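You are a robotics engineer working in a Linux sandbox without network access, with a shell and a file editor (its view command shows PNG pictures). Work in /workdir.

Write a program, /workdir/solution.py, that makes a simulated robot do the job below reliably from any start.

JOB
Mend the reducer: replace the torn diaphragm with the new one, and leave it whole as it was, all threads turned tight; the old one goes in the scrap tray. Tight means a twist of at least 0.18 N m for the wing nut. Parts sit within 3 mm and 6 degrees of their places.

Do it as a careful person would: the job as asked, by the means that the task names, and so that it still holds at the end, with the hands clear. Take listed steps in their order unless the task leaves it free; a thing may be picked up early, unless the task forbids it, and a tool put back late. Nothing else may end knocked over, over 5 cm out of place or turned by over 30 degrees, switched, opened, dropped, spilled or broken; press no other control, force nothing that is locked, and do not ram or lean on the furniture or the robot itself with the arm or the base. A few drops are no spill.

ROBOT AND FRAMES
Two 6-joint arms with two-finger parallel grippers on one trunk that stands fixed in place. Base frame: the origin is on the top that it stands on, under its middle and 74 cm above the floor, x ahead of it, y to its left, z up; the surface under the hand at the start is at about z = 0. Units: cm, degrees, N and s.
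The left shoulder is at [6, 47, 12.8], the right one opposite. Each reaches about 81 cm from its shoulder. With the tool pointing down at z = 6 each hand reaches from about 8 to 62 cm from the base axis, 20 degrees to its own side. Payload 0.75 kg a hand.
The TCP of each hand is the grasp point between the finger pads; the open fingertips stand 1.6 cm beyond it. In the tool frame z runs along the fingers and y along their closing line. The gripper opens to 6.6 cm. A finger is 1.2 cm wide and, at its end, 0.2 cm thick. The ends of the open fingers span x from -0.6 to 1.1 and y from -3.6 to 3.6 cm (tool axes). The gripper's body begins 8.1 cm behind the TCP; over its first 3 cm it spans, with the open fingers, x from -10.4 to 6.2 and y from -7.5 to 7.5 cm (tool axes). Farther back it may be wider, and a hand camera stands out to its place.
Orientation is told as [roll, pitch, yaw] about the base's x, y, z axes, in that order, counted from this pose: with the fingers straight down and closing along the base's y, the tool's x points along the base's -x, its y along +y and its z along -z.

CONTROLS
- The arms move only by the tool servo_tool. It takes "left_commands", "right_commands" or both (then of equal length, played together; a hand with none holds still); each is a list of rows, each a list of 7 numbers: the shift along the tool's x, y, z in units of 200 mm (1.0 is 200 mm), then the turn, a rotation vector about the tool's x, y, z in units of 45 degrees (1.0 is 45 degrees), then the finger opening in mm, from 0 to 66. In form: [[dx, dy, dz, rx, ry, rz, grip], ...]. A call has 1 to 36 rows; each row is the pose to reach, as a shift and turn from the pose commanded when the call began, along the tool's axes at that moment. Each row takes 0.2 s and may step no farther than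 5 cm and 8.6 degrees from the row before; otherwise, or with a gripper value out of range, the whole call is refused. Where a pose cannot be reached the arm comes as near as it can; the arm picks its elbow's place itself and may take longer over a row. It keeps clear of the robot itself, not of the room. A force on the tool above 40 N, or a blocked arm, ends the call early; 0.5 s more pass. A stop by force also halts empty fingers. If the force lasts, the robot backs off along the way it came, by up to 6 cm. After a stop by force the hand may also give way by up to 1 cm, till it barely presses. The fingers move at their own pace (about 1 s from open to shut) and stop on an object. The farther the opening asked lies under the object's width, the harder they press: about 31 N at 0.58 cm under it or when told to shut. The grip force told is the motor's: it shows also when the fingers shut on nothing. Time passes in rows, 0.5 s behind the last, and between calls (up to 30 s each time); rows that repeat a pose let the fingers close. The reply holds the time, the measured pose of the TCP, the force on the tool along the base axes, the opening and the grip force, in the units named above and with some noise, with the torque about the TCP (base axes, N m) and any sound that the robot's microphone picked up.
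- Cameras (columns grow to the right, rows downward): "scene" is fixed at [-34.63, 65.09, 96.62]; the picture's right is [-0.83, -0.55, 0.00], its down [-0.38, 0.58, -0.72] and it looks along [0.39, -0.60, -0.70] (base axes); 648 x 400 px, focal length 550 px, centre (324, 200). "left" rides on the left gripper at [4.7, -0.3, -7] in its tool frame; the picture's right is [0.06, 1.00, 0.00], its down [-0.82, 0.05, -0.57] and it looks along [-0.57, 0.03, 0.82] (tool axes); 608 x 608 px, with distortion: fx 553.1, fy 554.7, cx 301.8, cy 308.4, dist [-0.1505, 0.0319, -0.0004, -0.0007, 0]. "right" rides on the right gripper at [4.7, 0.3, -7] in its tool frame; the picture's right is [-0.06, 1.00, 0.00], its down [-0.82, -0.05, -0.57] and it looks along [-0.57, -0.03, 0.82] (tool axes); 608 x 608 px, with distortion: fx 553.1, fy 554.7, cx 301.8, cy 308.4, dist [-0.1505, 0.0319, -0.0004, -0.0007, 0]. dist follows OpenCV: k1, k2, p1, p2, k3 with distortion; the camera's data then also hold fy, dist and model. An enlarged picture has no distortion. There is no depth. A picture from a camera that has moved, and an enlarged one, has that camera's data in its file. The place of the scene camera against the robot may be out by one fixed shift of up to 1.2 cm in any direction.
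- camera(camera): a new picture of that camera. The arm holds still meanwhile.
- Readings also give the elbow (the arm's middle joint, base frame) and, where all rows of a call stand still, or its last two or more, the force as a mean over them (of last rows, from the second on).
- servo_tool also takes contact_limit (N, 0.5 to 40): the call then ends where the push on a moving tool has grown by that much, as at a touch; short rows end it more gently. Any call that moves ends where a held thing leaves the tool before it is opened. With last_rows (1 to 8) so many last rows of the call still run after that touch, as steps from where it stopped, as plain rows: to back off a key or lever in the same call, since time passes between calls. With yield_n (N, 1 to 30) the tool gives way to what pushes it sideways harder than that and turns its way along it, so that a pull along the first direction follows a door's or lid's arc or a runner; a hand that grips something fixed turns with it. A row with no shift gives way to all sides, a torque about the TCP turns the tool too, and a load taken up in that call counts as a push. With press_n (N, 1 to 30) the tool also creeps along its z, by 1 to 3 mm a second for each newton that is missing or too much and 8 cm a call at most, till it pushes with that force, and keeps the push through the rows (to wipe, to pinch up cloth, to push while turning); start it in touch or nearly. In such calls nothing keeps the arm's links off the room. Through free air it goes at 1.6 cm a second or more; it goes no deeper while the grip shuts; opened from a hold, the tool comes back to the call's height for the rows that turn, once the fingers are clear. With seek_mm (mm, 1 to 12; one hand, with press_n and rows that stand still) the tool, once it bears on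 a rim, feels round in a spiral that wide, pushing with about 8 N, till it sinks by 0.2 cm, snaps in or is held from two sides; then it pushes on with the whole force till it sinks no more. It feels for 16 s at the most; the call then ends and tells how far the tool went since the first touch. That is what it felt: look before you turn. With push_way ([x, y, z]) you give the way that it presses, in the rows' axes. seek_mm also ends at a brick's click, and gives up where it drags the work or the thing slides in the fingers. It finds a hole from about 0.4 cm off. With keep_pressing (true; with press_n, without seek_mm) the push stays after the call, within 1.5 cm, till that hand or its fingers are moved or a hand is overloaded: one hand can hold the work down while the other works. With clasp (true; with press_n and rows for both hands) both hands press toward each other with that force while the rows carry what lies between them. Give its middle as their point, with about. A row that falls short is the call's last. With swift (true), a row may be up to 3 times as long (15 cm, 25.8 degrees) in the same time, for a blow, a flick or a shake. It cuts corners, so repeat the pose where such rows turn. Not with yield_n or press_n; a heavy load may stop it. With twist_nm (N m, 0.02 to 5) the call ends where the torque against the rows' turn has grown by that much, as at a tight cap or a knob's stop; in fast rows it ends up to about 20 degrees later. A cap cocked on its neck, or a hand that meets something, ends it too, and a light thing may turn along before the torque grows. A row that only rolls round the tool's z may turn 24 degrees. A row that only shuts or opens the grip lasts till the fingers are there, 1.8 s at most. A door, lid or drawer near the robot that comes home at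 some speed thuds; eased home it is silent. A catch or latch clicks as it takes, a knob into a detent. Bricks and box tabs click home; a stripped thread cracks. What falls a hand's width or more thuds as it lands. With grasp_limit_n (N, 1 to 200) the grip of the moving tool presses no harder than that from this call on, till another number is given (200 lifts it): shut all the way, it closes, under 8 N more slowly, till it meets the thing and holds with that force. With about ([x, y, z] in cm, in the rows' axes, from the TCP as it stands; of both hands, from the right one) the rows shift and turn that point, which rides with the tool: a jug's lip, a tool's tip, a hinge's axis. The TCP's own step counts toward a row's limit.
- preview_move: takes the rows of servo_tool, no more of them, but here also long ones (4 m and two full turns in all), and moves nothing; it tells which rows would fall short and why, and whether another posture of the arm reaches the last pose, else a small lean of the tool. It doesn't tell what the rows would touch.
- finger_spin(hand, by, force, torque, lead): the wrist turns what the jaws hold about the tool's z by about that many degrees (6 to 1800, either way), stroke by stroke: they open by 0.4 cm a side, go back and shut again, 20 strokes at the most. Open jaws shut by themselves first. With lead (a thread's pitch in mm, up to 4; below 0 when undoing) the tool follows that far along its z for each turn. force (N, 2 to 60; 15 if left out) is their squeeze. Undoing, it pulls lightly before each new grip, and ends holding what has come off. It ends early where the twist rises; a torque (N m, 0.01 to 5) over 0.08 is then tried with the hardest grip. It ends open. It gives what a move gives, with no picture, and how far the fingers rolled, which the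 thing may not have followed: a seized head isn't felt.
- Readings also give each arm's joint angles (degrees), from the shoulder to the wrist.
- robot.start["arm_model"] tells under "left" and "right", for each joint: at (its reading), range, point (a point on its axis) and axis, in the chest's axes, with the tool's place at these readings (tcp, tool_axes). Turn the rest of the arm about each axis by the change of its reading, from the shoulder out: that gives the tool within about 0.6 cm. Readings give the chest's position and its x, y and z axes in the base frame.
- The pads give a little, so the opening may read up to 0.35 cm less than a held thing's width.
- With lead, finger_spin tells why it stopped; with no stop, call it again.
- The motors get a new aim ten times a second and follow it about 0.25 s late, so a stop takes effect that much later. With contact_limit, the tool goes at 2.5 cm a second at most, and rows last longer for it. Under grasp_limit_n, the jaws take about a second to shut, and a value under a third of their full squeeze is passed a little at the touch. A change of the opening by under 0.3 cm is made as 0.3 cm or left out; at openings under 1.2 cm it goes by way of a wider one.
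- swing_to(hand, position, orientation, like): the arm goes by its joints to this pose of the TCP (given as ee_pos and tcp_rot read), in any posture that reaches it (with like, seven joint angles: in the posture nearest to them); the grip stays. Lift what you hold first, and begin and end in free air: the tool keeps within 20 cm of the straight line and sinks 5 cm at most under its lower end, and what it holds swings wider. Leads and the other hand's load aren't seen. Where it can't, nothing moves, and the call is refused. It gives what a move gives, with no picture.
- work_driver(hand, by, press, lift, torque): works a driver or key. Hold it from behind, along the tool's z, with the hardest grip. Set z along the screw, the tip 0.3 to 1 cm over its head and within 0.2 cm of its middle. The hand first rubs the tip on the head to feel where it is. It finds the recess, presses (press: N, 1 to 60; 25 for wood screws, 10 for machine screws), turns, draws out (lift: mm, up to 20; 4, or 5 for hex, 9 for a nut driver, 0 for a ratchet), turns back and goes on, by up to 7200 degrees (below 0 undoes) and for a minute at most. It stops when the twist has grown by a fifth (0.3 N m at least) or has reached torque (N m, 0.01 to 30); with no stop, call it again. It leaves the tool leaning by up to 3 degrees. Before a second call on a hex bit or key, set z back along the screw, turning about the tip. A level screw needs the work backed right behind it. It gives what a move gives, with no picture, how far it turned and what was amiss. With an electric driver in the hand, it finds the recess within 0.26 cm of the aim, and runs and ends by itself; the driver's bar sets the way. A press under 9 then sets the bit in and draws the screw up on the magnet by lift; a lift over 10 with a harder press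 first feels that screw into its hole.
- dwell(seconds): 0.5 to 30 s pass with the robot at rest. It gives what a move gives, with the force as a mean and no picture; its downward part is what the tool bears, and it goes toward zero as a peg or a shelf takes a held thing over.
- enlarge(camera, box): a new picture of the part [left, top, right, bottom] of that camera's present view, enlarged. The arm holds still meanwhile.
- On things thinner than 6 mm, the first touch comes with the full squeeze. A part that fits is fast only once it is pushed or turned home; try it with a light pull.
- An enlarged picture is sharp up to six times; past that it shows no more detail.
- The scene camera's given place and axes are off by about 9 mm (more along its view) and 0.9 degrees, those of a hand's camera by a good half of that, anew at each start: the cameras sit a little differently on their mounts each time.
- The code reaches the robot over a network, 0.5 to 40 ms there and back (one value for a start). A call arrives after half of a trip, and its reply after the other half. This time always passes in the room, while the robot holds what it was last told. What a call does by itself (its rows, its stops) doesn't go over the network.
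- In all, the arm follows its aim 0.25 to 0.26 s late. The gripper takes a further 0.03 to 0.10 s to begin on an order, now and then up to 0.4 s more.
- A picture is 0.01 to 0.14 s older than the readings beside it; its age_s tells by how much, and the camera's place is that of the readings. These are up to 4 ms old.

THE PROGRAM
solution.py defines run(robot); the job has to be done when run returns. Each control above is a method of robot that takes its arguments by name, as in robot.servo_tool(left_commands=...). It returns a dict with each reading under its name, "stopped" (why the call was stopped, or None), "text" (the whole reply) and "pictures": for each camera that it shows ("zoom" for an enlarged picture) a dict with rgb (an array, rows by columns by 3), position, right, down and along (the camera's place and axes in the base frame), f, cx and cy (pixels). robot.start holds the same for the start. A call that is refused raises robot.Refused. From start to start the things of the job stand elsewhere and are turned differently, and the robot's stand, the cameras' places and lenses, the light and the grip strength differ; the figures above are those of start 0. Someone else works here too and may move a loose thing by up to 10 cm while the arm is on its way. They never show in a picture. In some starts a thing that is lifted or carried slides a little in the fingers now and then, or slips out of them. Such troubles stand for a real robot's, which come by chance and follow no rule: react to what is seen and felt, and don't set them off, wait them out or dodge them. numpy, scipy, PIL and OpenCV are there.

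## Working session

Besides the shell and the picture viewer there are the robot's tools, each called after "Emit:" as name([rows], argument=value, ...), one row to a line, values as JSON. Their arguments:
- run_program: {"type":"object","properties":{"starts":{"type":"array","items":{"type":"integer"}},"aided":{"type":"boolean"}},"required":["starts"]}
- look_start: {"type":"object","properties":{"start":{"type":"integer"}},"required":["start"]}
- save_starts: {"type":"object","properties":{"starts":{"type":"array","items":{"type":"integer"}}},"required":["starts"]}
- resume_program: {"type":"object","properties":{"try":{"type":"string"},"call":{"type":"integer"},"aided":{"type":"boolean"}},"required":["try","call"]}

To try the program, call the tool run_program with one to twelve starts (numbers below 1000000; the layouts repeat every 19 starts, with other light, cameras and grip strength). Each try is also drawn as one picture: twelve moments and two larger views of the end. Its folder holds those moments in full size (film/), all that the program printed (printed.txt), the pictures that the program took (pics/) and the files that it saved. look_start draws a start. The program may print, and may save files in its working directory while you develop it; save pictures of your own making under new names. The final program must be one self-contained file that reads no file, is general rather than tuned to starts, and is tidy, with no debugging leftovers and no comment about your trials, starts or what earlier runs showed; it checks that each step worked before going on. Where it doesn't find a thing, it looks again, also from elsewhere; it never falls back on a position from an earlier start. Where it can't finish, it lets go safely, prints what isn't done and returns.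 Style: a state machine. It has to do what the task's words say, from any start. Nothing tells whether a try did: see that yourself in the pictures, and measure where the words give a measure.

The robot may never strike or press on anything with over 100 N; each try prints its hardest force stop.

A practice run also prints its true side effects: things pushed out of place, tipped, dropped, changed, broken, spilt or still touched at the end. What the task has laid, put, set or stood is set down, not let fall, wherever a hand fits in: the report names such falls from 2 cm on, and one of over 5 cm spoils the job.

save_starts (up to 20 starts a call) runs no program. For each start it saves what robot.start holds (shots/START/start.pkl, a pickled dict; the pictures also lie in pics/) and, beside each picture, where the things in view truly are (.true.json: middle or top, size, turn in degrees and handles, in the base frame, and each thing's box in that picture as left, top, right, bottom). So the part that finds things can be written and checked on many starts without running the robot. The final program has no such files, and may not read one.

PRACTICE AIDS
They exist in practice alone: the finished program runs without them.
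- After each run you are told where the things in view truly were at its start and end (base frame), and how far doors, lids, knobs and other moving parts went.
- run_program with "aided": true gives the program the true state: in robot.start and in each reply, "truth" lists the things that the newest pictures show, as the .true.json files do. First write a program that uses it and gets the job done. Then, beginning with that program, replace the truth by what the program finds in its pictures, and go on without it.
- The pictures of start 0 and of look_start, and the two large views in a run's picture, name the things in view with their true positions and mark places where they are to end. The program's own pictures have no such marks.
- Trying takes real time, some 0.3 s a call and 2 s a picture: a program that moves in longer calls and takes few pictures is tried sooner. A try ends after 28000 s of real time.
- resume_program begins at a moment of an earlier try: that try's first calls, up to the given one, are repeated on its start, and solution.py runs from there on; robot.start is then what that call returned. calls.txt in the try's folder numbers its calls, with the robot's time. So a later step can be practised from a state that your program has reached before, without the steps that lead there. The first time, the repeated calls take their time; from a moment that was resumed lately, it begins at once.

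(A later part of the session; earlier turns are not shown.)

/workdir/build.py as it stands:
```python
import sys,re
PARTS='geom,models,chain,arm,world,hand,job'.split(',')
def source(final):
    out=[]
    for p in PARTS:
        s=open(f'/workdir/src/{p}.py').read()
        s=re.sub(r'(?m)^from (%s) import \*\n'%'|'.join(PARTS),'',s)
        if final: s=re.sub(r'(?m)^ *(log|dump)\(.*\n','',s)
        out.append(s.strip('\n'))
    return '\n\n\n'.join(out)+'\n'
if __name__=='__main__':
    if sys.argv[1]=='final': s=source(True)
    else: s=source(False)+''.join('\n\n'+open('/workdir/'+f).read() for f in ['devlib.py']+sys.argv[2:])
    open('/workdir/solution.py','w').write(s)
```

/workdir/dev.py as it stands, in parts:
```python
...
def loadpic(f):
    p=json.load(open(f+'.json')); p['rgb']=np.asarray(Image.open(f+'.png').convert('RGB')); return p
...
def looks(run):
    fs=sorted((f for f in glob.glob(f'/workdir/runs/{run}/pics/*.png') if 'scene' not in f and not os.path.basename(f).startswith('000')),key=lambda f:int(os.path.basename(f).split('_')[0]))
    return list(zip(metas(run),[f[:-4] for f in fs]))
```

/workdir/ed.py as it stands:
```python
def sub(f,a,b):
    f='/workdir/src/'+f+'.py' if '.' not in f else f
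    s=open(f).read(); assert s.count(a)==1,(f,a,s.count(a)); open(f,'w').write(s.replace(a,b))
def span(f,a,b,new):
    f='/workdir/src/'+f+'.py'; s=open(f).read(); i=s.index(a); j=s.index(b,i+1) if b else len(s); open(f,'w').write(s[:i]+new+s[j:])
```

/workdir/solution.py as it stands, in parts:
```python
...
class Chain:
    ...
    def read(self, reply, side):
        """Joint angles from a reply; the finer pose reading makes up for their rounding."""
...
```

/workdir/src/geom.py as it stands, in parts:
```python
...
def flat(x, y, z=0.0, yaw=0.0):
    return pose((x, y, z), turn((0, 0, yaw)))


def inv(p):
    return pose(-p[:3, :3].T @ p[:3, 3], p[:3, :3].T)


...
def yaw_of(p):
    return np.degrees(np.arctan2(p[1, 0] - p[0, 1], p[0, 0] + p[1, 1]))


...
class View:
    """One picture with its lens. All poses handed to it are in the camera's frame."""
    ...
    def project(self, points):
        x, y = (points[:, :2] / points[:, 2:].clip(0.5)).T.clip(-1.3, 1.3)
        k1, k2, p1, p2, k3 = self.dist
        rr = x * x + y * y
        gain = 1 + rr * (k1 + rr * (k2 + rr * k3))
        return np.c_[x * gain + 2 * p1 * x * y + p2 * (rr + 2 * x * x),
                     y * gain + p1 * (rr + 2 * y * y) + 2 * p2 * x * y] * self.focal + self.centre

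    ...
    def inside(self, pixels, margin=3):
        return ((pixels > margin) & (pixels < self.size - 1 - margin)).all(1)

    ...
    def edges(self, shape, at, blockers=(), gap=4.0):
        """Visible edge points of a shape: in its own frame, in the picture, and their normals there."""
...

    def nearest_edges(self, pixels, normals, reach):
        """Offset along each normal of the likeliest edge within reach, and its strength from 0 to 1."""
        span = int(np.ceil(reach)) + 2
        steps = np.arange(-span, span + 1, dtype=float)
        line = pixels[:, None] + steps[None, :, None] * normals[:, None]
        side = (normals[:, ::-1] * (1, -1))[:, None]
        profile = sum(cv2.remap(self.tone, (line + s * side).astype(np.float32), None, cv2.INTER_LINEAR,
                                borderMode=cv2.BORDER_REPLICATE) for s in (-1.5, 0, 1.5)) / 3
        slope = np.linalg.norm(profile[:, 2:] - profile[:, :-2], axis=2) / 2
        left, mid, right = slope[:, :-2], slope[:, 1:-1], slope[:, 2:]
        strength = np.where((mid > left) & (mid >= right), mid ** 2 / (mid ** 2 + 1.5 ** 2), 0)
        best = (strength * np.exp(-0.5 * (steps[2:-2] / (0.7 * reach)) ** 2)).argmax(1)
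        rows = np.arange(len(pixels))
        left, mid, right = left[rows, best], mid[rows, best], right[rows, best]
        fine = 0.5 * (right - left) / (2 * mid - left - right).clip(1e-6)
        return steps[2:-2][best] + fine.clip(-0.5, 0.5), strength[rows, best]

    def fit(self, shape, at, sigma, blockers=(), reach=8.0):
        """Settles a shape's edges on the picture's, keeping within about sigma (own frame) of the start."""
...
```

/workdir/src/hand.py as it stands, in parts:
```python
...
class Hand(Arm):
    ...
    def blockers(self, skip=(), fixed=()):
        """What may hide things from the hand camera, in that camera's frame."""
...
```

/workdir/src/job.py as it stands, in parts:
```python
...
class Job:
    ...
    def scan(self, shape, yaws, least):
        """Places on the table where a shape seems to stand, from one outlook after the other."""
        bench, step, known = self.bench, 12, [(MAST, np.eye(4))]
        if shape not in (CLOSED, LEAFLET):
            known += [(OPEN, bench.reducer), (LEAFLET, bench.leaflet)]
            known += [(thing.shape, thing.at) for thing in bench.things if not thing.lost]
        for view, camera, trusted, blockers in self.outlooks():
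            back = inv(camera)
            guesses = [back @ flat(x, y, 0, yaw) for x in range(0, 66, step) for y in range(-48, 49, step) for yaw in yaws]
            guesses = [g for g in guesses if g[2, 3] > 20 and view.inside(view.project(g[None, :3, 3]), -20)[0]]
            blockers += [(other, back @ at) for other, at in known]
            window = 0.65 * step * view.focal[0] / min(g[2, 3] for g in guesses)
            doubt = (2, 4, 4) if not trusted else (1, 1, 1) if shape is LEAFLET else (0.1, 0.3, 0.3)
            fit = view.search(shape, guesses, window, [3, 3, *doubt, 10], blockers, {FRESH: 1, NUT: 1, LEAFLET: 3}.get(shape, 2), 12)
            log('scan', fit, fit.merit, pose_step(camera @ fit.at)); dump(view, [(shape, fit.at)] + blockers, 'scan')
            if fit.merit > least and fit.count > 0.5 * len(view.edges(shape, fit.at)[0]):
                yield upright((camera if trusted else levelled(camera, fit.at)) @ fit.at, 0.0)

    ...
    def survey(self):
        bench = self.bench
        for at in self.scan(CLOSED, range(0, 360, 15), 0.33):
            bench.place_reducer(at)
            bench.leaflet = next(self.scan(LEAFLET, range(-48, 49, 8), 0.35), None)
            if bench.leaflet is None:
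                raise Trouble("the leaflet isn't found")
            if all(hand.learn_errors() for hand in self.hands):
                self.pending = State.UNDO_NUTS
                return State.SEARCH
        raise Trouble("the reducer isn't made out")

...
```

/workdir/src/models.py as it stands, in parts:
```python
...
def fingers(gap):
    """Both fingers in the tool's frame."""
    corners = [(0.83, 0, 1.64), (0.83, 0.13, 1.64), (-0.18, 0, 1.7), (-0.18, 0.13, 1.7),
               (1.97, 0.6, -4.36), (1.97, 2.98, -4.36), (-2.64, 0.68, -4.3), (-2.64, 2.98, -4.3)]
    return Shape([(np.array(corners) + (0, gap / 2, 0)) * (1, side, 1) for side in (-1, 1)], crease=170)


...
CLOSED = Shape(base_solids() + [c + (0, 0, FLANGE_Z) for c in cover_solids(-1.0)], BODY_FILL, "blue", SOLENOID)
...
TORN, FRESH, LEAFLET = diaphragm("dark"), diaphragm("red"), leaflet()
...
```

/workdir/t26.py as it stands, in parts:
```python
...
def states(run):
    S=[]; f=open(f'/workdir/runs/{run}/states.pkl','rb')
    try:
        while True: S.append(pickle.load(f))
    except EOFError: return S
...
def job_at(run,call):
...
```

View /workdir/tmp/m.png

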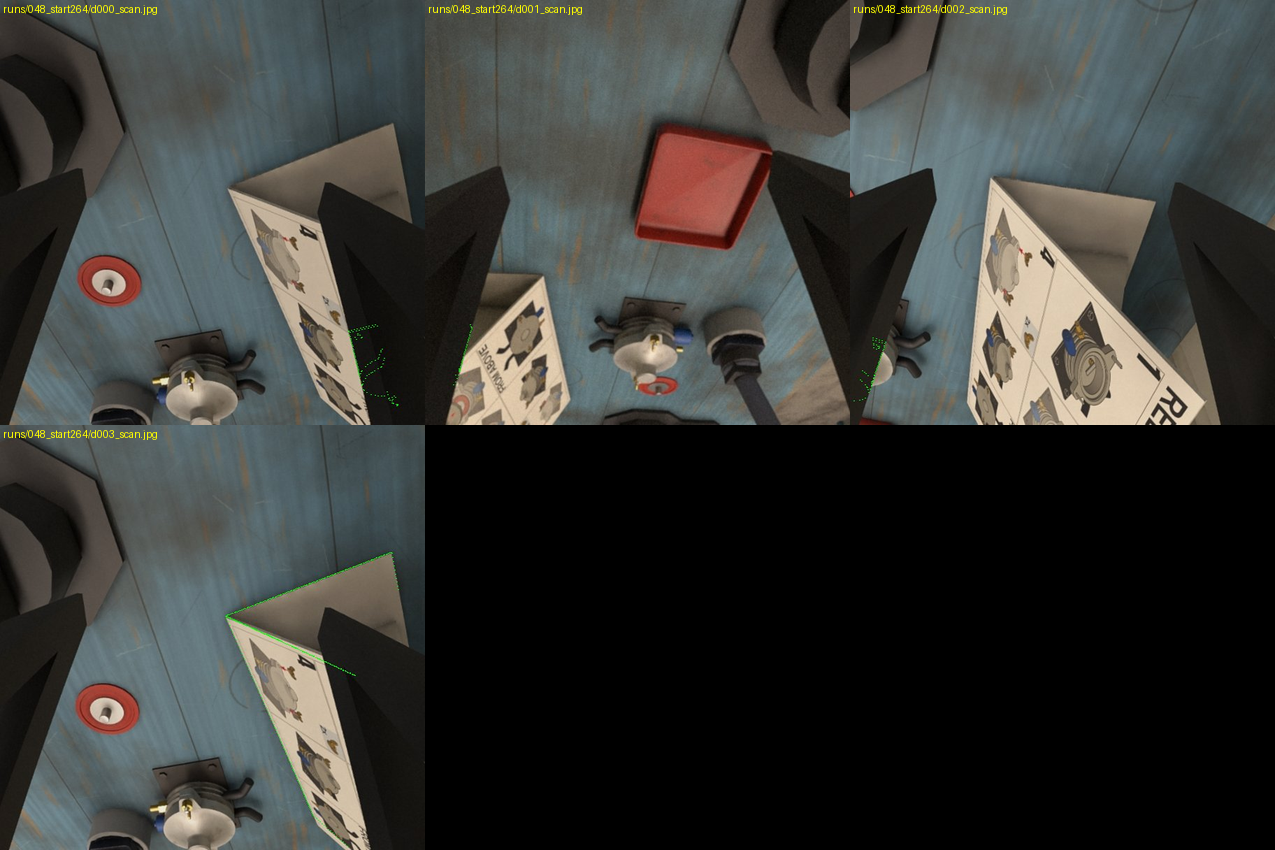

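```bash
cd /workdir && python3 - <<'EOF'
from ed import *
sub('geom','''    def nearest_edges(self, pixels, normals, reach):''','''    def unhidden(self, shape, at, blockers):
        """Whether most of a shape's edges in the picture are clear of the blockers."""
        return len(self.edges(shape, at, blockers, 12.0)[0]) > 0.5 * len(self.edges(shape, at, (), 12.0)[0])

    def nearest_edges(self, pixels, normals, reach):''')
sub('job','''            guesses = [back @ flat(x, y, 0, yaw) for x in range(0, 66, step) for y in range(-48, 49, step) for yaw in yaws]
            guesses = [g for g in guesses if g[2, 3] > 20 and view.inside(view.project(g[None, :3, 3]), -20)[0]]
            blockers += [(other, back @ at) for other, at in known]
            window = 0.65 * step * view.focal[0] / min(g[2, 3] for g in guesses)
''','''            blockers += [(other, back @ at) for other, at in known]
            guesses = [back @ flat(x, y, 0, yaw) for x in range(0, 66, step) for y in range(-48, 49, step) for yaw in yaws]
            guesses = [g for g in guesses if g[2, 3] > 20 and view.inside(view.project(g[None, :3, 3]), -20)[0]]
            window = 0.65 * step * view.focal[0] / min(g[2, 3] for g in guesses)
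            guesses = [g for g in guesses if view.unhidden(shape, g, blockers)]
''')
sub('job','''fit.count > 0.5 * len(view.edges(shape, fit.at)[0]):''','''view.unhidden(shape, fit.at, blockers):''')
EOF
cat t26.py | head -40; cat dev.py | head -40
```

```text
from dev import *
from job import *
np.set_printoptions(suppress=True,precision=1,linewidth=220)
def states(run):
    S=[]; f=open(f'/workdir/runs/{run}/states.pkl','rb')
    try:
        while True: S.append(pickle.load(f))
    except EOFError: return S
class R: pass
def job_at(run,call):
    r=R(); C,r.start=pickle.load(open(f'/workdir/runs/{run}/calls.pkl','rb'))
    s=[s for s in states(run) if s['call']==call][-1]
    job=Job(r); b=job.bench
    b.reducer,b.leaflet,b.taken=s['reducer'],s['leaflet'],s['taken']
    for t,v in zip(b.things,s['things']): vars(t).update(v)
    for h,v in zip(job.hands,s['hands']):
        ff=v.pop('ff'); held=v.pop('held'); vars(h).update(v); h.held=None if held is None else b.things[held]
        rep=[c[2] for c in C if c[0]<=call]
        if rep: h.note(rep[-1])
    return job
if __name__=='__main__':
    job=job_at('040_start223',68); b=job.bench; h=job.hands[1]; nut=b.nuts[1]
    print(tilt_way(nut.at),h.bearing(nut.at[:,3]))
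    for c,yaw,lean in nut.ways(0):
        t=nut.grasp(yaw,lean)
        for p in (t,raised(t,9.6),down(*t[:2,3],2.3,yaw,lean),down(*t[:2,3],2.3,yaw,-42)): print(lean,p[:3,3],h.solve(p),'%.1f %.1f'%(b.risk(h,p),b.cost(h,[p])))
import sys; sys.path.insert(0,'/workdir/src')
from geom import *
import pickle, json
from PIL import Image, ImageDraw
from scipy.optimize import least_squares
def draw(view,items,scale=2,box=None,gap=3):
    box=box or (0,0,*view.size)
    im=Image.fromarray(view.rgb).crop(box); im=im.resize((int(im.width*scale),int(im.height*scale)),Image.BICUBIC); d=ImageDraw.Draw(im)
    cols=[(0,255,0),(255,0,255),(0,255,255),(255,255,0),(255,0,0),(0,0,255)]
    for k,(sh,at) in enumerate(items):
        if not hasattr(sh,'corners'): continue
        _,px,_=view.edges(sh,at,[it for j,it in enumerate(items) if j!=k],gap)
        for u,v in (px-box[:2]+.5)*scale: d.rectangle([u-.5,v-.5,u+.5,v+.5],fill=cols[k%6])
    return im
def sheet(ims,out,cols=2):
    w=max(i.width for i in ims); h=max(i.height for i in ims)
    W=Image.new('RGB',(w*cols,h*((len(ims)+cols-1)//cols)))
    for k,i in enumerate(ims): W.paste(i,((k%cols)*w,(k//cols)*h))
    W.save(out)
def loadpic(f):
    p=json.load(open(f+'.json')); p['rgb']=np.asarray(Image.open(f+'.png').convert('RGB')); return p
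def bundle(make,P,free,data,iters=4,verbose=True,reach=(5,3,2,2)):
    """make(P)->(drawn,plain); data: list of [view,at,blockers]"""
    for it in range(iters):
        sh=Shape(*make(P)); cor=[]
        for v,at,bl in data:
            pts,px,n=v.edges(sh,at,bl); e,t=sh.last
            off,s=v.nearest_edges(px,n,reach[min(it,len(reach)-1)])
            cor.append((sh.ends[e],t,px+off[:,None]*n,n,s))
        x0=np.r_[[P[k] for k in free],np.zeros(6*len(data))]
        def res(x):
            Q=dict(P); Q.update(zip(free,x)); C=np.vstack(make(Q)[0]); out=[(x[:len(free)]-x0[:len(free)])*2, x[len(free):]*0.05]
            for k,((v,at,bl),(e,t,g,n,s)) in enumerate(zip(data,cor)):
                p=C[e[:,0]]*(1-t[:,None])+C[e[:,1]]*t[:,None]
                out.append(s*((v.project(apply(at@step_pose(x[len(free)+6*k:][:6]),p))-g)*n).sum(1))
            return np.concatenate(out)
        s=least_squares(res,x0,loss='cauchy',f_scale=0.7,max_nfev=12)
        P.update(zip(free,s.x))
        for k,d in enumerate(data): d[1]=d[1]@step_pose(s.x[len(free)+6*k:][:6])
        if verbose: print(it,'median',np.median(np.abs(s.fun)).round(3),{k:round(float(P[k]),3) for k in free})
```

```bash
cd /workdir && cat > t31.py <<'EOF'
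from t26 import *
import time, job as J
J.log=lambda *a: OUT.append('%.2f/%d'%(a[2],a[1].count)); J.dump=lambda *a: None
runs=sorted(os.path.basename(r) for r in glob.glob('runs/045*'))[int(sys.argv[1])::2]
for run in runs:
    S=states(run)[-1]; red,leaf=S['reducer'],S['leaflet']
    if red is None: red,leaf=flat(14.5,4),flat(37.9,.5,0,-5)
    L=looks(run); job=job_at(run,0)
    for side in('left','right'):
        m,f=[(m,f) for m,f in L if m['side']==side][0]
        view=View(loadpic(f)); cam=m['tool']@m['mount']; o=[]
        job.outlooks=lambda: iter([(view,cam,False,[(fingers(m['gap']),inv(m['mount']))])])
        for shape,yaws,ref,least in((CLOSED,range(0,360,15),red,0.33),(LEAFLET,range(-48,49,8),leaf,0.35)):
            OUT=[]; t=time.time(); at=next(job.scan(shape,yaws,least),None)
            e=None if at is None else inv(ref)@at
            o.append('%s %s (%.0fs) |'%(OUT[0],'-' if e is None else '%s %.0f'%(e[:2,3],yaw_of(e)),time.time()-t))
        print(run[-3:],side[0],*o,flush=True)
EOF
(python3 t31.py 0 > tmp/a0.txt 2>&1 & python3 t31.py 1 > tmp/a1.txt 2>&1; wait); cat tmp/a0.txt tmp/a1.txt | sort
```

```text
263 l 0.32/307 - (4s) | 0.77/219 [ 0.9 -0.9] -0 (2s) |
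263 r 0.35/280 [-0.2 -0.3] 0 (4s) | 0.66/262 [0.  0.7] 3 (2s) |
264 l 0.24/255 - (4s) | 0.59/402 [ 1.8 -3.2] 1 (2s) |
264 r 0.27/304 - (4s) | 0.77/181 [ 0.1 -2.5] -1 (2s) |
265 l 0.46/353 [2.3 0.1] 4 (4s) | 0.75/149 [3.1 1.9] 4 (2s) |
265 r 0.44/258 [-1.2  0.2] 1 (4s) | 0.70/126 [-0.8  1. ] 1 (2s) |
266 l 0.49/315 [-0.7  2.5] -0 (4s) | 0.58/158 [1.5 1.2] 0 (2s) |
266 r 0.40/265 [-1.3  1.5] 2 (4s) | 0.28/125 - (2s) |
267 l 0.51/317 [0.4 1.1] 1 (4s) | 0.54/338 [-0.8  2.9] 2 (2s) |
267 r 0.53/236 [-5.3 -1.1] 5 (4s) | 0.47/121 [-2.3  8.2] 5 (2s) |
268 l 0.37/342 [-0.3  0.6] -2 (4s) | 0.46/253 [-60.3  16.3] -35 (2s) |
268 r 0.38/190 [-0.8  1.5] 1 (4s) | 0.55/46 - (2s) |
269 l 0.51/327 [2.2 1.7] 3 (4s) | 0.76/53 - (2s) |
269 r 0.46/271 [0.  0.9] -0 (4s) | 0.73/223 [0.  1.9] -0 (2s) |
270 l 0.45/299 [4.9 1.7] 1 (4s) | 0.16/223 - (1s) |
270 r 0.36/232 [2.6 1.9] 4 (4s) | 0.51/63 - (2s) |
271 l 0.36/232 [0.2 0.4] 0 (4s) | 0.46/205 [-7.2 36.9] -13 (2s) |
271 r 0.41/304 [2.3 0.1] -3 (4s) | 0.21/68 - (2s) |
272 l 0.44/344 [-4.8  2.9] -6 (4s) | 0.58/285 [10.7  5.5] 19 (2s) |
272 r 0.35/254 [1.6 1.3] -2 (4s) | 0.49/143 [12.5  3.1] -25 (2s) |
273 l 0.44/303 [ 1.8 -0.3] -0 (4s) | 0.44/186 [5.2 1.9] 5 (1s) |
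273 r 0.33/268 [ 1.9 -0.5] -0 (4s) | 0.81/137 [ 2.1 -0. ] -0 (1s) |
274 l 0.47/279 [-0.5  3.3] 2 (4s) | 0.29/134 - (2s) |
274 r 0.51/294 [-0.1  4.3] -1 (4s) | 0.44/241 [-54.3 -25.1] 42 (1s) |
```

```bash
cd /workdir && for r in runs/04[2-5]*; do grep -E "scan" $r/log.txt | sed -n 2p | awk '{printf "%.2f ", $5}'; done; echo; python3 - <<'EOF'
from ed import *
sub('job','range(-48, 49, 8), 0.35)','range(-48, 49, 8), 0.5)')
EOF
python3 build.py dev
```

```text
0.89 0.81 0.90 0.82 0.92 0.70 0.90 0.91 0.88 0.65 0.90 0.91 0.90 0.90 0.69 0.67 0.53 0.90 0.90 0.90 0.90 0.92 0.91 0.69 0.20 0.89 0.92 0.90 0.66 0.88 0.88 0.65 0.89 0.88 0.89 0.90 
```

Emit:
run_program(starts=[275,276,277,278,279,280,281,282,283,284,285,286])

```text
start 275: the program ran to its end; ended at 1233 s after 682 calls; force stops 0; side effects: none; picture: runs/049_start275/film.png
truly, at the start (base frame, cm): new diaphragm middle [7.3, 22.7, 1.1], turned 133.0 degrees; reducer cover middle [19.5, 4.0, 7.1], turned -90.0 degrees; wing nut middle [19.5, 10.6, 6.5], turned -90.0 degrees; wing nut middle [19.5, -2.6, 6.5], turned -90.0 degrees; scrap top [19.5, -27.0, 0.4], turned -90.0 degrees; leaflet middle [38.3, -5.7, 13.3], turned -91.0 degrees; scrap tray middle [19.5, -27.0, 1.4], turned -90.0 degrees
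truly, at the end (base frame, cm): reducer cover middle [19.4, 4.0, 7.1], turned -90.0 degrees; wing nut middle [19.5, 10.6, 6.5], turned -61.0 degrees; wing nut middle [19.5, -2.6, 6.5], turned -57.0 degrees; torn diaphragm middle [19.5, -27.1, 1.5], turned -139.0 degrees; scrap top [19.5, -27.0, 0.4], turned -90.0 degrees; scrap tray middle [19.5, -27.0, 1.4], turned -90.0 degrees; white spirit bottle middle [57.0, 63.0, 12.2], turned -100.0 degrees
The reducer is mended.

start 276: the program ran to its end; ended at 1220 s after 663 calls; force stops 0; side effects: none; picture: runs/049_start276/film.png
truly, at the start (base frame, cm): new diaphragm middle [6.6, 29.2, 1.1], turned -64.0 degrees; reducer cover middle [24.5, 4.0, 7.1], turned -90.0 degrees; wing nut middle [24.5, 10.6, 6.5], turned -90.0 degrees; wing nut middle [24.5, -2.6, 6.5], turned -90.0 degrees; scrap top [24.5, -27.0, 0.4], turned -90.0 degrees; leaflet middle [50.2, 12.3, 13.3], turned -85.0 degrees; scrap tray middle [24.5, -27.0, 1.4], turned -90.0 degrees
truly, at the end (base frame, cm): reducer cover middle [24.5, 4.0, 7.1], turned -90.0 degrees; wing nut middle [24.5, 10.6, 6.5], turned -175.0 degrees; wing nut middle [24.5, -2.6, 6.5], turned -104.0 degrees; torn diaphragm middle [24.4, -26.9, 1.5], turned -143.0 degrees; scrap top [24.5, -27.0, 0.4], turned -90.0 degrees; scrap tray middle [24.5, -27.0, 1.4], turned -90.0 degrees
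The reducer is mended.

start 277: the program ran to its end; ended at 1218 s after 657 calls; force stops 0; side effects: none; picture: runs/049_start277/film.png
truly, at the start (base frame, cm): new diaphragm middle [24.8, 20.5, 1.1], turned 86.0 degrees; reducer cover middle [14.5, 4.0, 7.1], turned -90.0 degrees; wing nut middle [14.5, 10.6, 6.5], turned -90.0 degrees; wing nut middle [14.5, -2.6, 6.5], turned -90.0 degrees; scrap top [14.5, -27.0, 0.4], turned -90.0 degrees; leaflet middle [46.7, 5.8, 13.3], turned -84.0 degrees; scrap tray middle [14.5, -27.0, 1.4], turned -90.0 degrees
truly, at the end (base frame, cm): reducer cover middle [14.4, 4.0, 7.1], turned -90.0 degrees; wing nut middle [14.5, 10.6, 6.5], turned -9.0 degrees; wing nut middle [14.5, -2.6, 6.5], turned -135.0 degrees; torn diaphragm middle [14.5, -26.8, 1.5], turned -133.0 degrees; scrap top [14.5, -27.0, 0.4], turned -90.0 degrees; scrap tray middle [14.5, -27.0, 1.4], turned -90.0 degrees
The reducer is mended.

start 278: the program ran to its end; ended at 1170 s after 647 calls; force stops 0; side effects: none; picture: runs/049_start278/film.png
truly, at the start (base frame, cm): new diaphragm middle [13.7, 29.5, 1.1], turned 57.0 degrees; reducer cover middle [14.5, 14.0, 7.1], turned -90.0 degrees; wing nut middle [14.5, 20.6, 6.5], turned -90.0 degrees; wing nut middle [14.5, 7.4, 6.5], turned -90.0 degrees; scrap top [14.5, -17.0, 0.4], turned -90.0 degrees; scrap tray middle [14.5, -17.0, 1.4], turned -90.0 degrees; leaflet middle [40.1, 3.9, 13.3], turned -79.0 degrees
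truly, at the end (base frame, cm): reducer cover middle [14.6, 14.1, 7.1], turned -90.0 degrees; wing nut middle [14.5, 20.6, 6.5], turned 130.0 degrees; wing nut middle [14.5, 7.4, 6.5], turned -70.0 degrees; torn diaphragm middle [14.5, -16.9, 1.5], turned -97.0 degrees; scrap top [14.5, -16.9, 0.4], turned -90.0 degrees; scrap tray middle [14.5, -16.9, 1.4], turned -90.0 degrees
The reducer is mended.

start 279: the program ran to its end; ended at 1153 s after 630 calls; force stops 0; side effects: none; picture: runs/049_start279/film.png
truly, at the start (base frame, cm): new diaphragm middle [27.4, 20.2, 1.1], turned -111.0 degrees; reducer cover middle [14.5, 14.0, 7.1], turned -90.0 degrees; wing nut middle [14.5, 7.4, 6.5], turned -90.0 degrees; scrap top [14.5, -17.0, 0.4], turned -90.0 degrees; lid middle [52.0, 73.0, 23.6], turned -100.0 degrees; white spirit bottle middle [52.0, 73.0, 12.2], turned -100.0 degrees; leaflet middle [46.0, 5.6, 13.3], turned -94.0 degrees; scrap tray middle [14.5, -17.0, 1.4], turned -90.0 degrees
truly, at the end (base frame, cm): reducer cover middle [14.5, 14.0, 7.1], turned -90.0 degrees; wing nut middle [14.5, 20.6, 6.5], turned -12.0 degrees; wing nut middle [14.5, 7.4, 6.5], turned -53.0 degrees; torn diaphragm middle [14.4, -17.0, 1.5], turned -111.0 degrees; scrap top [14.5, -17.0, 0.4], turned -90.0 degrees; white spirit bottle middle [52.0, 73.0, 12.2], turned -100.0 degrees; scrap tray middle [14.5, -17.0, 1.4], turned -90.0 degrees
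The reducer is mended.

start 280: the program ran to its end; ended at 1286 s after 695 calls; force stops 0; side effects: none; picture: runs/049_start280/film.png
truly, at the start (base frame, cm): new diaphragm middle [16.0, 19.6, 1.1], turned -42.0 degrees; reducer cover middle [14.5, 4.0, 7.1], turned -90.0 degrees; wing nut middle [14.5, 10.6, 6.5], turned -90.0 degrees; wing nut middle [14.5, -2.6, 6.5], turned -90.0 degrees; scrap top [14.5, -27.0, 0.4], turned -90.0 degrees; leaflet middle [36.6, 13.5, 13.3], turned -87.0 degrees; scrap tray middle [14.5, -27.0, 1.4], turned -90.0 degrees
truly, at the end (base frame, cm): reducer cover middle [14.4, 3.9, 7.1], turned -90.0 degrees; wing nut middle [14.5, 10.6, 6.5], turned -66.0 degrees; wing nut middle [14.5, -2.6, 6.5], turned 122.0 degrees; torn diaphragm middle [14.5, -26.9, 1.5], turned -59.0 degrees; scrap top [14.5, -27.0, 0.4], turned -90.0 degrees; lid middle [52.0, 63.0, 23.6], turned -100.0 degrees; white spirit bottle middle [52.0, 63.0, 12.2], turned -100.0 degrees; scrap tray middle [14.5, -27.0, 1.4], turned -90.0 degrees; leaflet middle [36.6, 13.5, 13.3], turned -87.0 degrees
The reducer is mended.

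start 281: the program ran to its end; ended at 1165 s after 650 calls; force stops 0; side effects: none; picture: runs/049_start281/film.png
truly, at the start (base frame, cm): new diaphragm middle [13.1, 19.7, 1.1], turned -45.0 degrees; reducer cover middle [29.5, 9.0, 7.1], turned -90.0 degrees; wing nut middle [29.5, 15.6, 6.5], turned -90.0 degrees; wing nut middle [29.5, 2.4, 6.5], turned -90.0 degrees; scrap top [29.5, -22.0, 0.4], turned -90.0 degrees; leaflet middle [54.6, 16.1, 13.3], turned -88.0 degrees; scrap tray middle [29.5, -22.0, 1.4], turned -90.0 degrees
truly, at the end (base frame, cm): reducer cover middle [29.4, 9.1, 7.1], turned -90.0 degrees; wing nut middle [29.5, 15.6, 6.5], turned -168.0 degrees; wing nut middle [29.5, 2.4, 6.5], turned 171.0 degrees; torn diaphragm middle [29.6, -22.0, 1.5], turned -110.0 degrees; scrap top [29.5, -22.0, 0.4], turned -90.0 degrees; scrap tray middle [29.5, -22.0, 1.4], turned -90.0 degrees
The reducer is mended.

start 282: the program ran to its end; ended at 1252 s after 678 calls; force stops 0; side effects: none; picture: runs/049_start282/film.png
truly, at the start (base frame, cm): new diaphragm middle [10.1, 29.4, 1.1], turned -5.0 degrees; reducer cover middle [14.5, 4.0, 7.1], turned -90.0 degrees; wing nut middle [14.5, 10.6, 6.5], turned -90.0 degrees; wing nut middle [14.5, -2.6, 6.5], turned -90.0 degrees; scrap top [14.5, -27.0, 0.4], turned -90.0 degrees; leaflet middle [37.9, 0.6, 13.3], turned -95.0 degrees; scrap tray middle [14.5, -27.0, 1.4], turned -90.0 degrees
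truly, at the end (base frame, cm): reducer cover middle [14.4, 4.0, 7.1], turned -90.0 degrees; wing nut middle [14.5, 10.6, 6.5], turned -27.0 degrees; wing nut middle [14.5, -2.6, 6.5], turned -84.0 degrees; torn diaphragm middle [14.6, -27.1, 1.5], turned -133.0 degrees; scrap top [14.5, -27.0, 0.4], turned -90.0 degrees; scrap tray middle [14.5, -27.0, 1.4], turned -90.0 degrees
Trouble in the step 'seat the new diaphragm': the new diaphragm is no longer where it was
The reducer is mended.

start 283: the program ran to its end; ended at 1243 s after 679 calls; force stops 0; side effects: none; picture: runs/049_start283/film.png
truly, at the start (base frame, cm): new diaphragm middle [7.3, 24.4, 1.1], turned -42.0 degrees; reducer cover middle [14.5, 4.0, 7.1], turned -90.0 degrees; wing nut middle [14.5, 10.6, 6.5], turned -90.0 degrees; wing nut middle [14.5, -2.6, 6.5], turned -90.0 degrees; scrap top [14.5, -27.0, 0.4], turned -90.0 degrees; leaflet middle [38.1, 14.8, 13.3], turned -80.0 degrees; scrap tray middle [14.5, -27.0, 1.4], turned -90.0 degrees
truly, at the end (base frame, cm): reducer cover middle [14.6, 4.0, 7.1], turned -90.0 degrees; wing nut middle [14.5, 10.6, 6.5], turned -30.0 degrees; wing nut middle [14.5, -2.6, 6.5], turned -112.0 degrees; torn diaphragm middle [14.6, -27.0, 1.5], turned -58.0 degrees; scrap top [14.5, -27.0, 0.4], turned -90.0 degrees; scrap tray middle [14.5, -27.0, 1.4], turned -90.0 degrees; leaflet middle [38.1, 14.8, 13.3], turned -80.0 degrees
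The reducer is mended.

start 284: the program ran to its end; ended at 1209 s after 683 calls; force stops 0; side effects: none; picture: runs/049_start284/film.png
truly, at the start (base frame, cm): new diaphragm middle [15.0, 24.3, 1.1], turned 11.0 degrees; reducer cover middle [19.5, 9.0, 7.1], turned -90.0 degrees; wing nut middle [19.5, 15.6, 6.5], turned -90.0 degrees; wing nut middle [19.5, 2.4, 6.5], turned -90.0 degrees; leaflet middle [44.5, 7.0, 13.3], turned -87.0 degrees; scrap tray middle [19.5, -22.0, 1.4], turned -90.0 degrees
truly, at the end (base frame, cm): reducer cover middle [19.6, 8.9, 7.1], turned -90.0 degrees; wing nut middle [19.5, 15.6, 6.5], turned -11.0 degrees; wing nut middle [19.5, 2.4, 6.5], turned -10.0 degrees; torn diaphragm middle [19.3, -21.8, 1.5], turned -120.0 degrees; scrap top [19.5, -22.0, 0.4], turned -90.0 degrees; scrap tray middle [19.5, -22.0, 1.4], turned -90.0 degrees
Trouble in the step 'put the wing nuts on their studs': the wing nut is no longer where it was
The reducer is mended.

start 285: the program ran to its end; ended at 1222 s after 662 calls; force stops 0; side effects: none; picture: runs/049_start285/film.png
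truly, at the start (base frame, cm): new diaphragm middle [22.4, 20.3, 1.1], turned 78.0 degrees; reducer cover middle [14.5, 4.0, 7.1], turned -90.0 degrees; wing nut middle [14.5, 10.6, 6.5], turned -90.0 degrees; wing nut middle [14.5, -2.6, 6.5], turned -90.0 degrees; scrap top [14.5, -27.0, 0.4], turned -90.0 degrees; leaflet middle [43.0, -0.9, 13.3], turned -89.0 degrees; scrap tray middle [14.5, -27.0, 1.4], turned -90.0 degrees
truly, at the end (base frame, cm): reducer cover middle [14.5, 4.0, 7.1], turned -90.0 degrees; wing nut middle [14.5, 10.6, 6.5], turned -21.0 degrees; wing nut middle [14.5, -2.6, 6.5], turned -92.0 degrees; torn diaphragm middle [14.4, -26.8, 1.5], turned -133.0 degrees; scrap top [14.5, -27.0, 0.4], turned -90.0 degrees; scrap tray middle [14.5, -27.0, 1.4], turned -90.0 degrees
The reducer is mended.

start 286: the program ran to its end; ended at 1224 s after 648 calls; force stops 0; side effects: none; picture: runs/049_start286/film.png
truly, at the start (base frame, cm): new diaphragm middle [17.6, 33.5, 1.1], turned 1.0 degrees; reducer cover middle [14.5, 4.0, 7.1], turned -90.0 degrees; wing nut middle [14.5, 10.6, 6.5], turned -90.0 degrees; wing nut middle [14.5, -2.6, 6.5], turned -90.0 degrees; scrap top [14.5, -27.0, 0.4], turned -90.0 degrees; leaflet middle [41.0, 5.3, 13.3], turned -71.0 degrees; scrap tray middle [14.5, -27.0, 1.4], turned -90.0 degrees
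truly, at the end (base frame, cm): reducer cover middle [14.5, 4.0, 7.1], turned -90.0 degrees; wing nut middle [14.5, 10.6, 6.5], turned -46.0 degrees; wing nut middle [14.5, -2.6, 6.5], turned -138.0 degrees; torn diaphragm middle [14.5, -27.0, 1.5], turned -133.0 degrees; scrap top [14.5, -27.0, 0.4], turned -90.0 degrees; scrap tray middle [14.5, -27.0, 1.4], turned -90.0 degrees
The reducer is mended.
```

```bash
cd /workdir && for r in runs/049*; do echo "$r $(grep -E 'SOUND|STOPPED|TROUBLE' $r/log.txt | cut -c1-110 | tr '\n' ';')"; grep -E "tighten|=====" $r/log.txt | awk '/TIGHTEN/{on=1} on&&/tighten/{printf "%s ", $5} END{print ""}' | fold -w 220; done
```

```text
runs/049_start275 [65 c499] STOPPED stopped in row 17 (left hand): the torque grew by the amount asked; the commanded pose is no;[77 c609] STOPPED stopped in row 11 (right hand): the torque grew by the amount asked; the commanded pose is n;
0.12 0.04 0.10 -0.01 -0.03 0.03 0.05 0.13 0.24 0.30 0.33 0.37 0.37 0.35 0.43 0.47 0.07 0.10 0.04 0.04 0.02 -0.02 0.10 0.09 0.17 0.23 0.22 0.30 0.26 0.31 0.34 0.36 0.41 0.45 
runs/049_start276 [63 c488] STOPPED stopped in row 8 (left hand): the torque grew by the amount asked; the commanded pose is now;[73 c593] STOPPED stopped in row 18 (right hand): the torque grew by the amount asked; the commanded pose is n;
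0.12 0.12 0.10 0.04 0.03 -0.03 0.14 0.12 0.26 0.31 0.34 0.39 0.39 0.43 0.51 0.09 0.04 0.04 -0.01 0.05 0.00 0.07 0.13 0.18 0.17 0.20 0.25 0.26 0.31 0.40 0.35 0.44 0.47 
runs/049_start277 [63 c484] STOPPED stopped in row 9 (left hand): the torque grew by the amount asked; the commanded pose is now;[73 c592] STOPPED stopped in row 16 (right hand): the torque grew by the amount asked; the commanded pose is n;
0.07 0.13 0.04 -0.03 -0.02 0.03 0.01 0.17 0.23 0.37 0.42 0.44 0.17 0.12 0.11 0.07 0.06 0.04 0.09 0.15 0.24 0.30 0.37 0.37 0.42 0.43 
runs/049_start278 [63 c471] STOPPED stopped in row 15 (left hand): the torque grew by the amount asked; the commanded pose is no;[75 c581] STOPPED stopped in row 17 (left hand): the torque grew by the amount asked; the commanded pose is no;
0.15 0.12 0.10 0.06 0.02 0.03 0.03 0.15 0.25 0.26 0.33 0.34 0.36 0.37 0.42 0.47 0.12 0.11 0.13 0.05 0.06 0.03 0.08 0.18 0.31 0.35 0.37 0.39 0.36 0.43 0.42 
runs/049_start279 [63 c466] STOPPED stopped in row 11 (left hand): the torque grew by the amount asked; the commanded pose is no;[73 c567] STOPPED stopped in row 14 (left hand): the torque grew by the amount asked; the commanded pose is no;
0.05 0.06 0.06 -0.02 -0.04 -0.03 0.03 0.13 0.28 0.36 0.37 0.40 0.49 0.45 0.10 0.04 0.08 0.07 -0.11 -0.01 0.06 0.15 0.29 0.34 0.39 0.41 0.45 
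runs/049_start280 [63 c507] STOPPED stopped in row 17 (left hand): the torque grew by the amount asked; the commanded pose is no;[73 c617] STOPPED stopped in row 31 (right hand): the torque grew by the amount asked; the commanded pose is n;
0.12 0.10 0.07 0.06 -0.01 0.02 0.05 0.15 0.13 0.19 0.20 0.25 0.24 0.29 0.33 0.26 0.31 0.34 0.38 0.45 0.39 0.51 0.54 0.17 0.13 0.13 -0.02 0.01 0.04 0.05 0.11 0.23 0.34 0.37 0.33 0.47 0.39 0.51 0.50 
runs/049_start281 [63 c480] STOPPED stopped in row 9 (left hand): the torque grew by the amount asked; the commanded pose is now;[73 c584] STOPPED stopped in row 11 (left hand): the torque grew by the amount asked; the commanded pose is no;
0.16 0.09 0.08 0.03 0.01 -0.02 0.03 0.13 0.21 0.31 0.32 0.33 0.35 0.44 0.43 0.14 0.09 0.14 -0.03 -0.04 0.02 0.05 0.17 0.28 0.32 0.35 0.38 0.40 0.43 0.47 
runs/049_start282 [41 c333] TROUBLE the new diaphragm is no longer where it was;[65 c502] STOPPED stopped in row 11 (left hand): the torque grew by the amount asked; the commanded pose is no;[65 c503] STOPPED stopped in row 2 (left hand): the held thing left the tool; the commanded pose is now the me;[75 c604] STOPPED stopped in row 9 (right hand): the torque grew by the amount asked; the commanded pose is no;[75 c605] STOPPED stopped in row 1 (right hand): the held thing left the tool; the commanded pose is now the m;
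0.10 0.08 0.10 0.05 0.01 0.03 0.04 0.12 0.21 0.26 0.32 0.34 0.36 0.42 0.40 0.48 0.47 0.10 0.08 0.04 0.04 0.00 0.01 0.02 0.08 0.19 0.23 0.26 0.26 0.36 0.41 0.38 0.43 0.52 
runs/049_start283 [67 c512] STOPPED stopped in row 12 (left hand): the torque grew by the amount asked; the commanded pose is no;[67 c513] STOPPED stopped in row 1 (left hand): the held thing left the tool; the commanded pose is now the me;[77 c614] STOPPED stopped in row 13 (right hand): the torque grew by the amount asked; the commanded pose is n;
0.13 0.04 0.09 0.05 0.05 0.00 0.03 0.08 0.24 0.26 0.35 0.39 0.36 0.40 0.46 0.57 0.07 0.11 0.06 0.03 -0.01 -0.01 0.13 0.17 0.32 0.40 0.40 0.43 0.51 
runs/049_start284 [57 c403] TROUBLE the wing nut is no longer where it was;[65 c497] STOPPED stopped in row 11 (left hand): the torque grew by the amount asked; the commanded pose is no;[65 c498] STOPPED stopped in row 4 (left hand): the held thing left the tool; the commanded pose is now the me;[75 c617] STOPPED stopped in row 8 (left hand): the torque grew by the amount asked; the commanded pose is now;
0.06 0.10 0.05 0.06 0.07 0.02 0.06 0.11 0.24 0.29 0.35 0.31 0.39 0.38 0.44 0.47 0.07 0.05 0.06 0.04 0.06 0.03 0.04 0.05 0.17 0.37 0.29 0.47 0.50 
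runs/049_start285 [63 c495] STOPPED stopped in row 11 (left hand): the torque grew by the amount asked; the commanded pose is no;[75 c598] STOPPED stopped in row 13 (right hand): the torque grew by the amount asked; the commanded pose is n;
0.10 0.12 0.04 0.06 0.01 0.01 0.14 0.14 0.22 0.26 0.36 0.39 0.41 0.42 0.15 0.09 0.16 0.02 -0.01 0.00 0.05 0.13 0.28 0.42 0.41 
runs/049_start286 [65 c482] STOPPED stopped in row 16 (left hand): the torque grew by the amount asked; the commanded pose is no;[75 c579] STOPPED stopped in row 17 (right hand): the torque grew by the amount asked; the commanded pose is n;
0.08 0.09 0.03 0.05 0.00 0.02 0.04 0.17 0.18 0.29 0.27 0.40 0.43 0.45 0.09 0.16 0.10 0.08 0.03 0.02 0.06 0.16 0.16 0.20 0.23 0.35 0.38 0.35 0.43 0.50 
```

View /workdir/runs/049_start282/film.png

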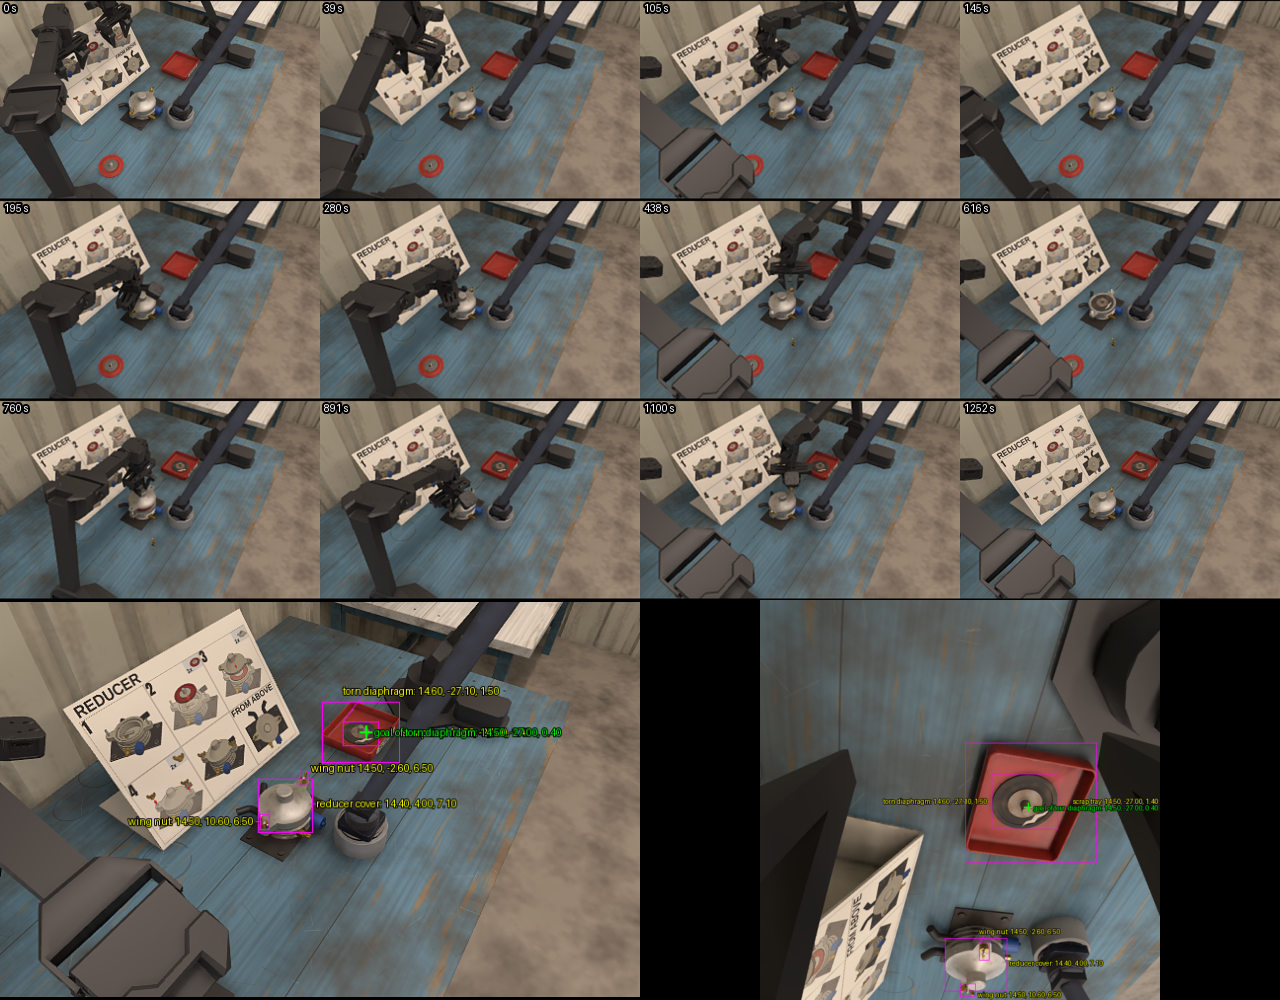

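```bash
cd /workdir && python3 build.py final && wc solution.py && cat > lint.py <<'EOF'
import ast,collections,re
s=open('/workdir/solution.py').read(); t=ast.parse(s)
uses=collections.Counter()
for n in ast.walk(t):
    if isinstance(n,ast.Name) and isinstance(n.ctx,ast.Load): uses[n.id]+=1
    if isinstance(n,ast.Attribute) and isinstance(n.ctx,ast.Load): uses[n.attr]+=1
for n in ast.walk(t):
    if isinstance(n,(ast.FunctionDef,ast.ClassDef)) and not uses[n.name] and not n.name.startswith('__'): print('unused def',n.name)
    if isinstance(n,ast.Name) and isinstance(n.ctx,ast.Store) and not uses[n.id] and n.id!='_': print('unused name',n.id,n.lineno)
    if isinstance(n,ast.Attribute) and isinstance(n.ctx,ast.Store) and not uses[n.attr]: print('unused attr',n.attr,n.lineno)
    if isinstance(n,(ast.Import,ast.ImportFrom)):
        for a in n.names:
            if not uses[a.asname or a.name]: print('unused import',a.name)
    if isinstance(n,ast.FunctionDef):
        loads={m.id for m in ast.walk(n) if isinstance(m,ast.Name) and isinstance(m.ctx,ast.Load)}
        for a in n.args.args:
            if a.arg not in loads and a.arg!='self': print('unused arg',n.name,a.arg)
        for m in ast.walk(n):
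            if isinstance(m,ast.Name) and isinstance(m.ctx,ast.Store) and m.id not in loads and m.id!='_': print('unused local',n.name,m.id)
print('long',[(k+1,len(l)) for k,l in enumerate(s.split('\n')) if len(l)>128])
print(re.findall(r'.*\b(?:log|dump|STAGE|keep\(|open\(|truth|pickle)\b.*',s))
EOF
python3 lint.py; grep -n "options\|sink" solution.py; grep -n "#" solution.py
```

```text
 1715 10501 83989 solution.py
unused def tilt_of
unused arg plain at
unused def clear_view
unused def survey
unused def right_fallen
unused def undo_nuts
unused def lift_cover
unused def scrap_torn
unused def seat_new
unused def refit_cover
unused def start_nuts
unused def run_nuts
unused def tighten_nuts
unused def finish
unused def recover
unused def give_up
long [(382, 134), (400, 131), (636, 129), (1010, 130), (1139, 131), (1145, 130), (1279, 129), (1537, 133)]
[]
602:    def send(self, rows, **options):
603:        self.note(self.robot.servo_tool(**{self.side + "_commands": rows}, **options))
606:    def play(self, path, hold=1, **options):
619:        stopped = self.send([[*(s[:3] / 20).tolist(), *(s[3:] / 45).tolist(), self.grip] for s in steps], **options)
641:    def trim(self, goal, sink=0.0):
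644:        change = np.linalg.solve(slopes, [0, 0, -sink, 0, 0, way[5]])
671:            sink = min(step, max(0.7 * height, 0.1))
672:            if height < 0.07 or self.trim(goal, sink):
674:            stalled = stalled + 1 if self.tool[2, 3] - goal[2, 3] > height - 0.15 * sink else 0
688:    def set_grip(self, width, **options):
690:        return self.send([[0, 0, 0, 0, 0, 0, self.grip]] * 3, **options)
692:    def roll(self, angle, pace=20.0, sink=0.0, hold=0, **options):
695:        rows = [[0, 0, sink / 20 * k / count, 0, 0, -angle / 45 * k / count, self.grip] for k in range(1, count + 1)]
696:        return self.send(rows + rows[-1:] * hold, **options)
936:    def choose(self, arm, options):
939:        for own, tools in sorted(options, key=lambda option: option[0]):
950:        options = []
954:                options.append(((change / 40) ** 2 + lean / 5, [pose(target - tool[:3, :3] @ ahead) @ tool]))
955:        return self.choose(arm, options)[0]
1206:        options = []
1212:            options.append((cost + abs(wrap(yaw - heading(self.tool))) / 200, tools))
1213:        tool = self.bench.choose(self, options)[0]
1282:        options = [(own / 8, [down(x, y, 2.3, yaw, lean) for lean in (0, *Nut.LEANS)])
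1284:        level, _, tipped = self.bench.choose(self, options)
1358:    def stroke(self, nut, end, pace, twist, width=FORK, **options):
1365:            stopped = self.roll(self.low + end - yaw_above(self.tool, self.low), pace, twist_nm=twist, **options)
12:# ---------------------------------------------------------------- poses (4 x 4, cm and degrees)
71:# ---------------------------------------------------------------- shapes made of convex solids
154:# ---------------------------------------------------------------- pictures
326:# ---------------------------------------------------------------- the parts (own frames: origin under the middle, z up)
329:SEAT_Z, FLANGE_Z, LUG_TOP = 4.6, 5.0, 5.6       # where diaphragm, cover and nuts rest
330:THREAD_TOP, PITCH = 6.23, 0.1                   # where a nut rests before its thread takes
408:# ---------------------------------------------------------------- the arm's kinematics
472:GIVE = np.array([0.8, 0.67, 0.39, 0.8, 0.85, 4.5])      # degrees that each joint yields to 1 N m
473:DOUBT = np.array([0.6, 0.8, 0.6, 0.2, 0.2, 0.1])        # N m by which a torque reading may stray
474:SAG = np.array([0.0, -0.6, -0.2, 0.0, 0.0, 0.0])        # degrees from the joints' rest to their command
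476:TOUCH = 7.5                                             # N of upward push that friction alone doesn't give
477:TIP = 1.7                                               # the fingertips beyond the TCP
520:        self.torque = np.clip(torque, low - 0.15, high + 0.15)      # what goes beyond the friction is a contact
522:    # -- calibration: six joint offsets, a shift of the base and the camera's seat
575:    # -- reach
593:    # -- motion
699:# ---------------------------------------------------------------- the bench and what stands on it
701:CLEAR_Z = 31.0      # a hand this high passes over everything on the table
702:HEADROOM = 2.5      # between a carried thing and what it passes over
703:WORK_AREA = 45.0    # the hands keep within about this distance of the reducer: what stands beyond isn't looked at
725:    period = None                   # the turn after which it looks the same; None if it is round
726:    seat = None                     # its pose on the reducer, as it is laid on
727:    width = tips = turned = 0.0     # the fingers take it by a width, their tips at a height, turned by an angle
728:    rests = ()                      # (height of its lowest point, tilt) after a fall
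731:        self.at = None              # where it was last seen
733:        self.askew = False          # it has fallen, and doesn't stand flat
803:    LEANS = 50, -42     # of the hand, as it takes a lying nut and as it stands it up
807:        self.stud = flat(0, side * STUD_Y)      # on the reducer
809:        self.stage = "fast"                     # then "off", "started", "down" and "tight"
810:        self.turns = 0.0                        # how far it has been run up its thread
881:        self.taken = []     # (place, radius) on the table where something was in the way
1023:# ---------------------------------------------------------------- what a hand can do
1025:SWEEP = 240         # degrees of the wrist's range that are used over a nut
1026:FIRM_TWIST = 0.4    # N m read at the wrist: the 0.18 that counts as tight, and room for the joint's friction
1027:FORK, LAG = 1.5, 30  # an opening that clears a nut's hub, and the degrees by which its wings trail such a fork
1028:RUN_TIPS = 6.55     # the fingertips' height while they run a nut: opened there, they clear the dome
1042:        self.low = 0.0      # the yaw at which the sweep over the nut in work begins
1044:    # -- getting about
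1079:    # -- seeing
1105:        else:       # a loosened cover gives the height and the tilt, but it has play on the studs
1196:    # -- taking and setting down
1319:    # -- the nuts
1446:# ---------------------------------------------------------------- the job, as a state machine
1470:    TRIES = 6       # troubles that one state may meet
1475:        self.pending = State.CLEAR_VIEW         # the step to go on with after a recovery or a search
1490:    # -- helpers
1556:    # -- the states
```

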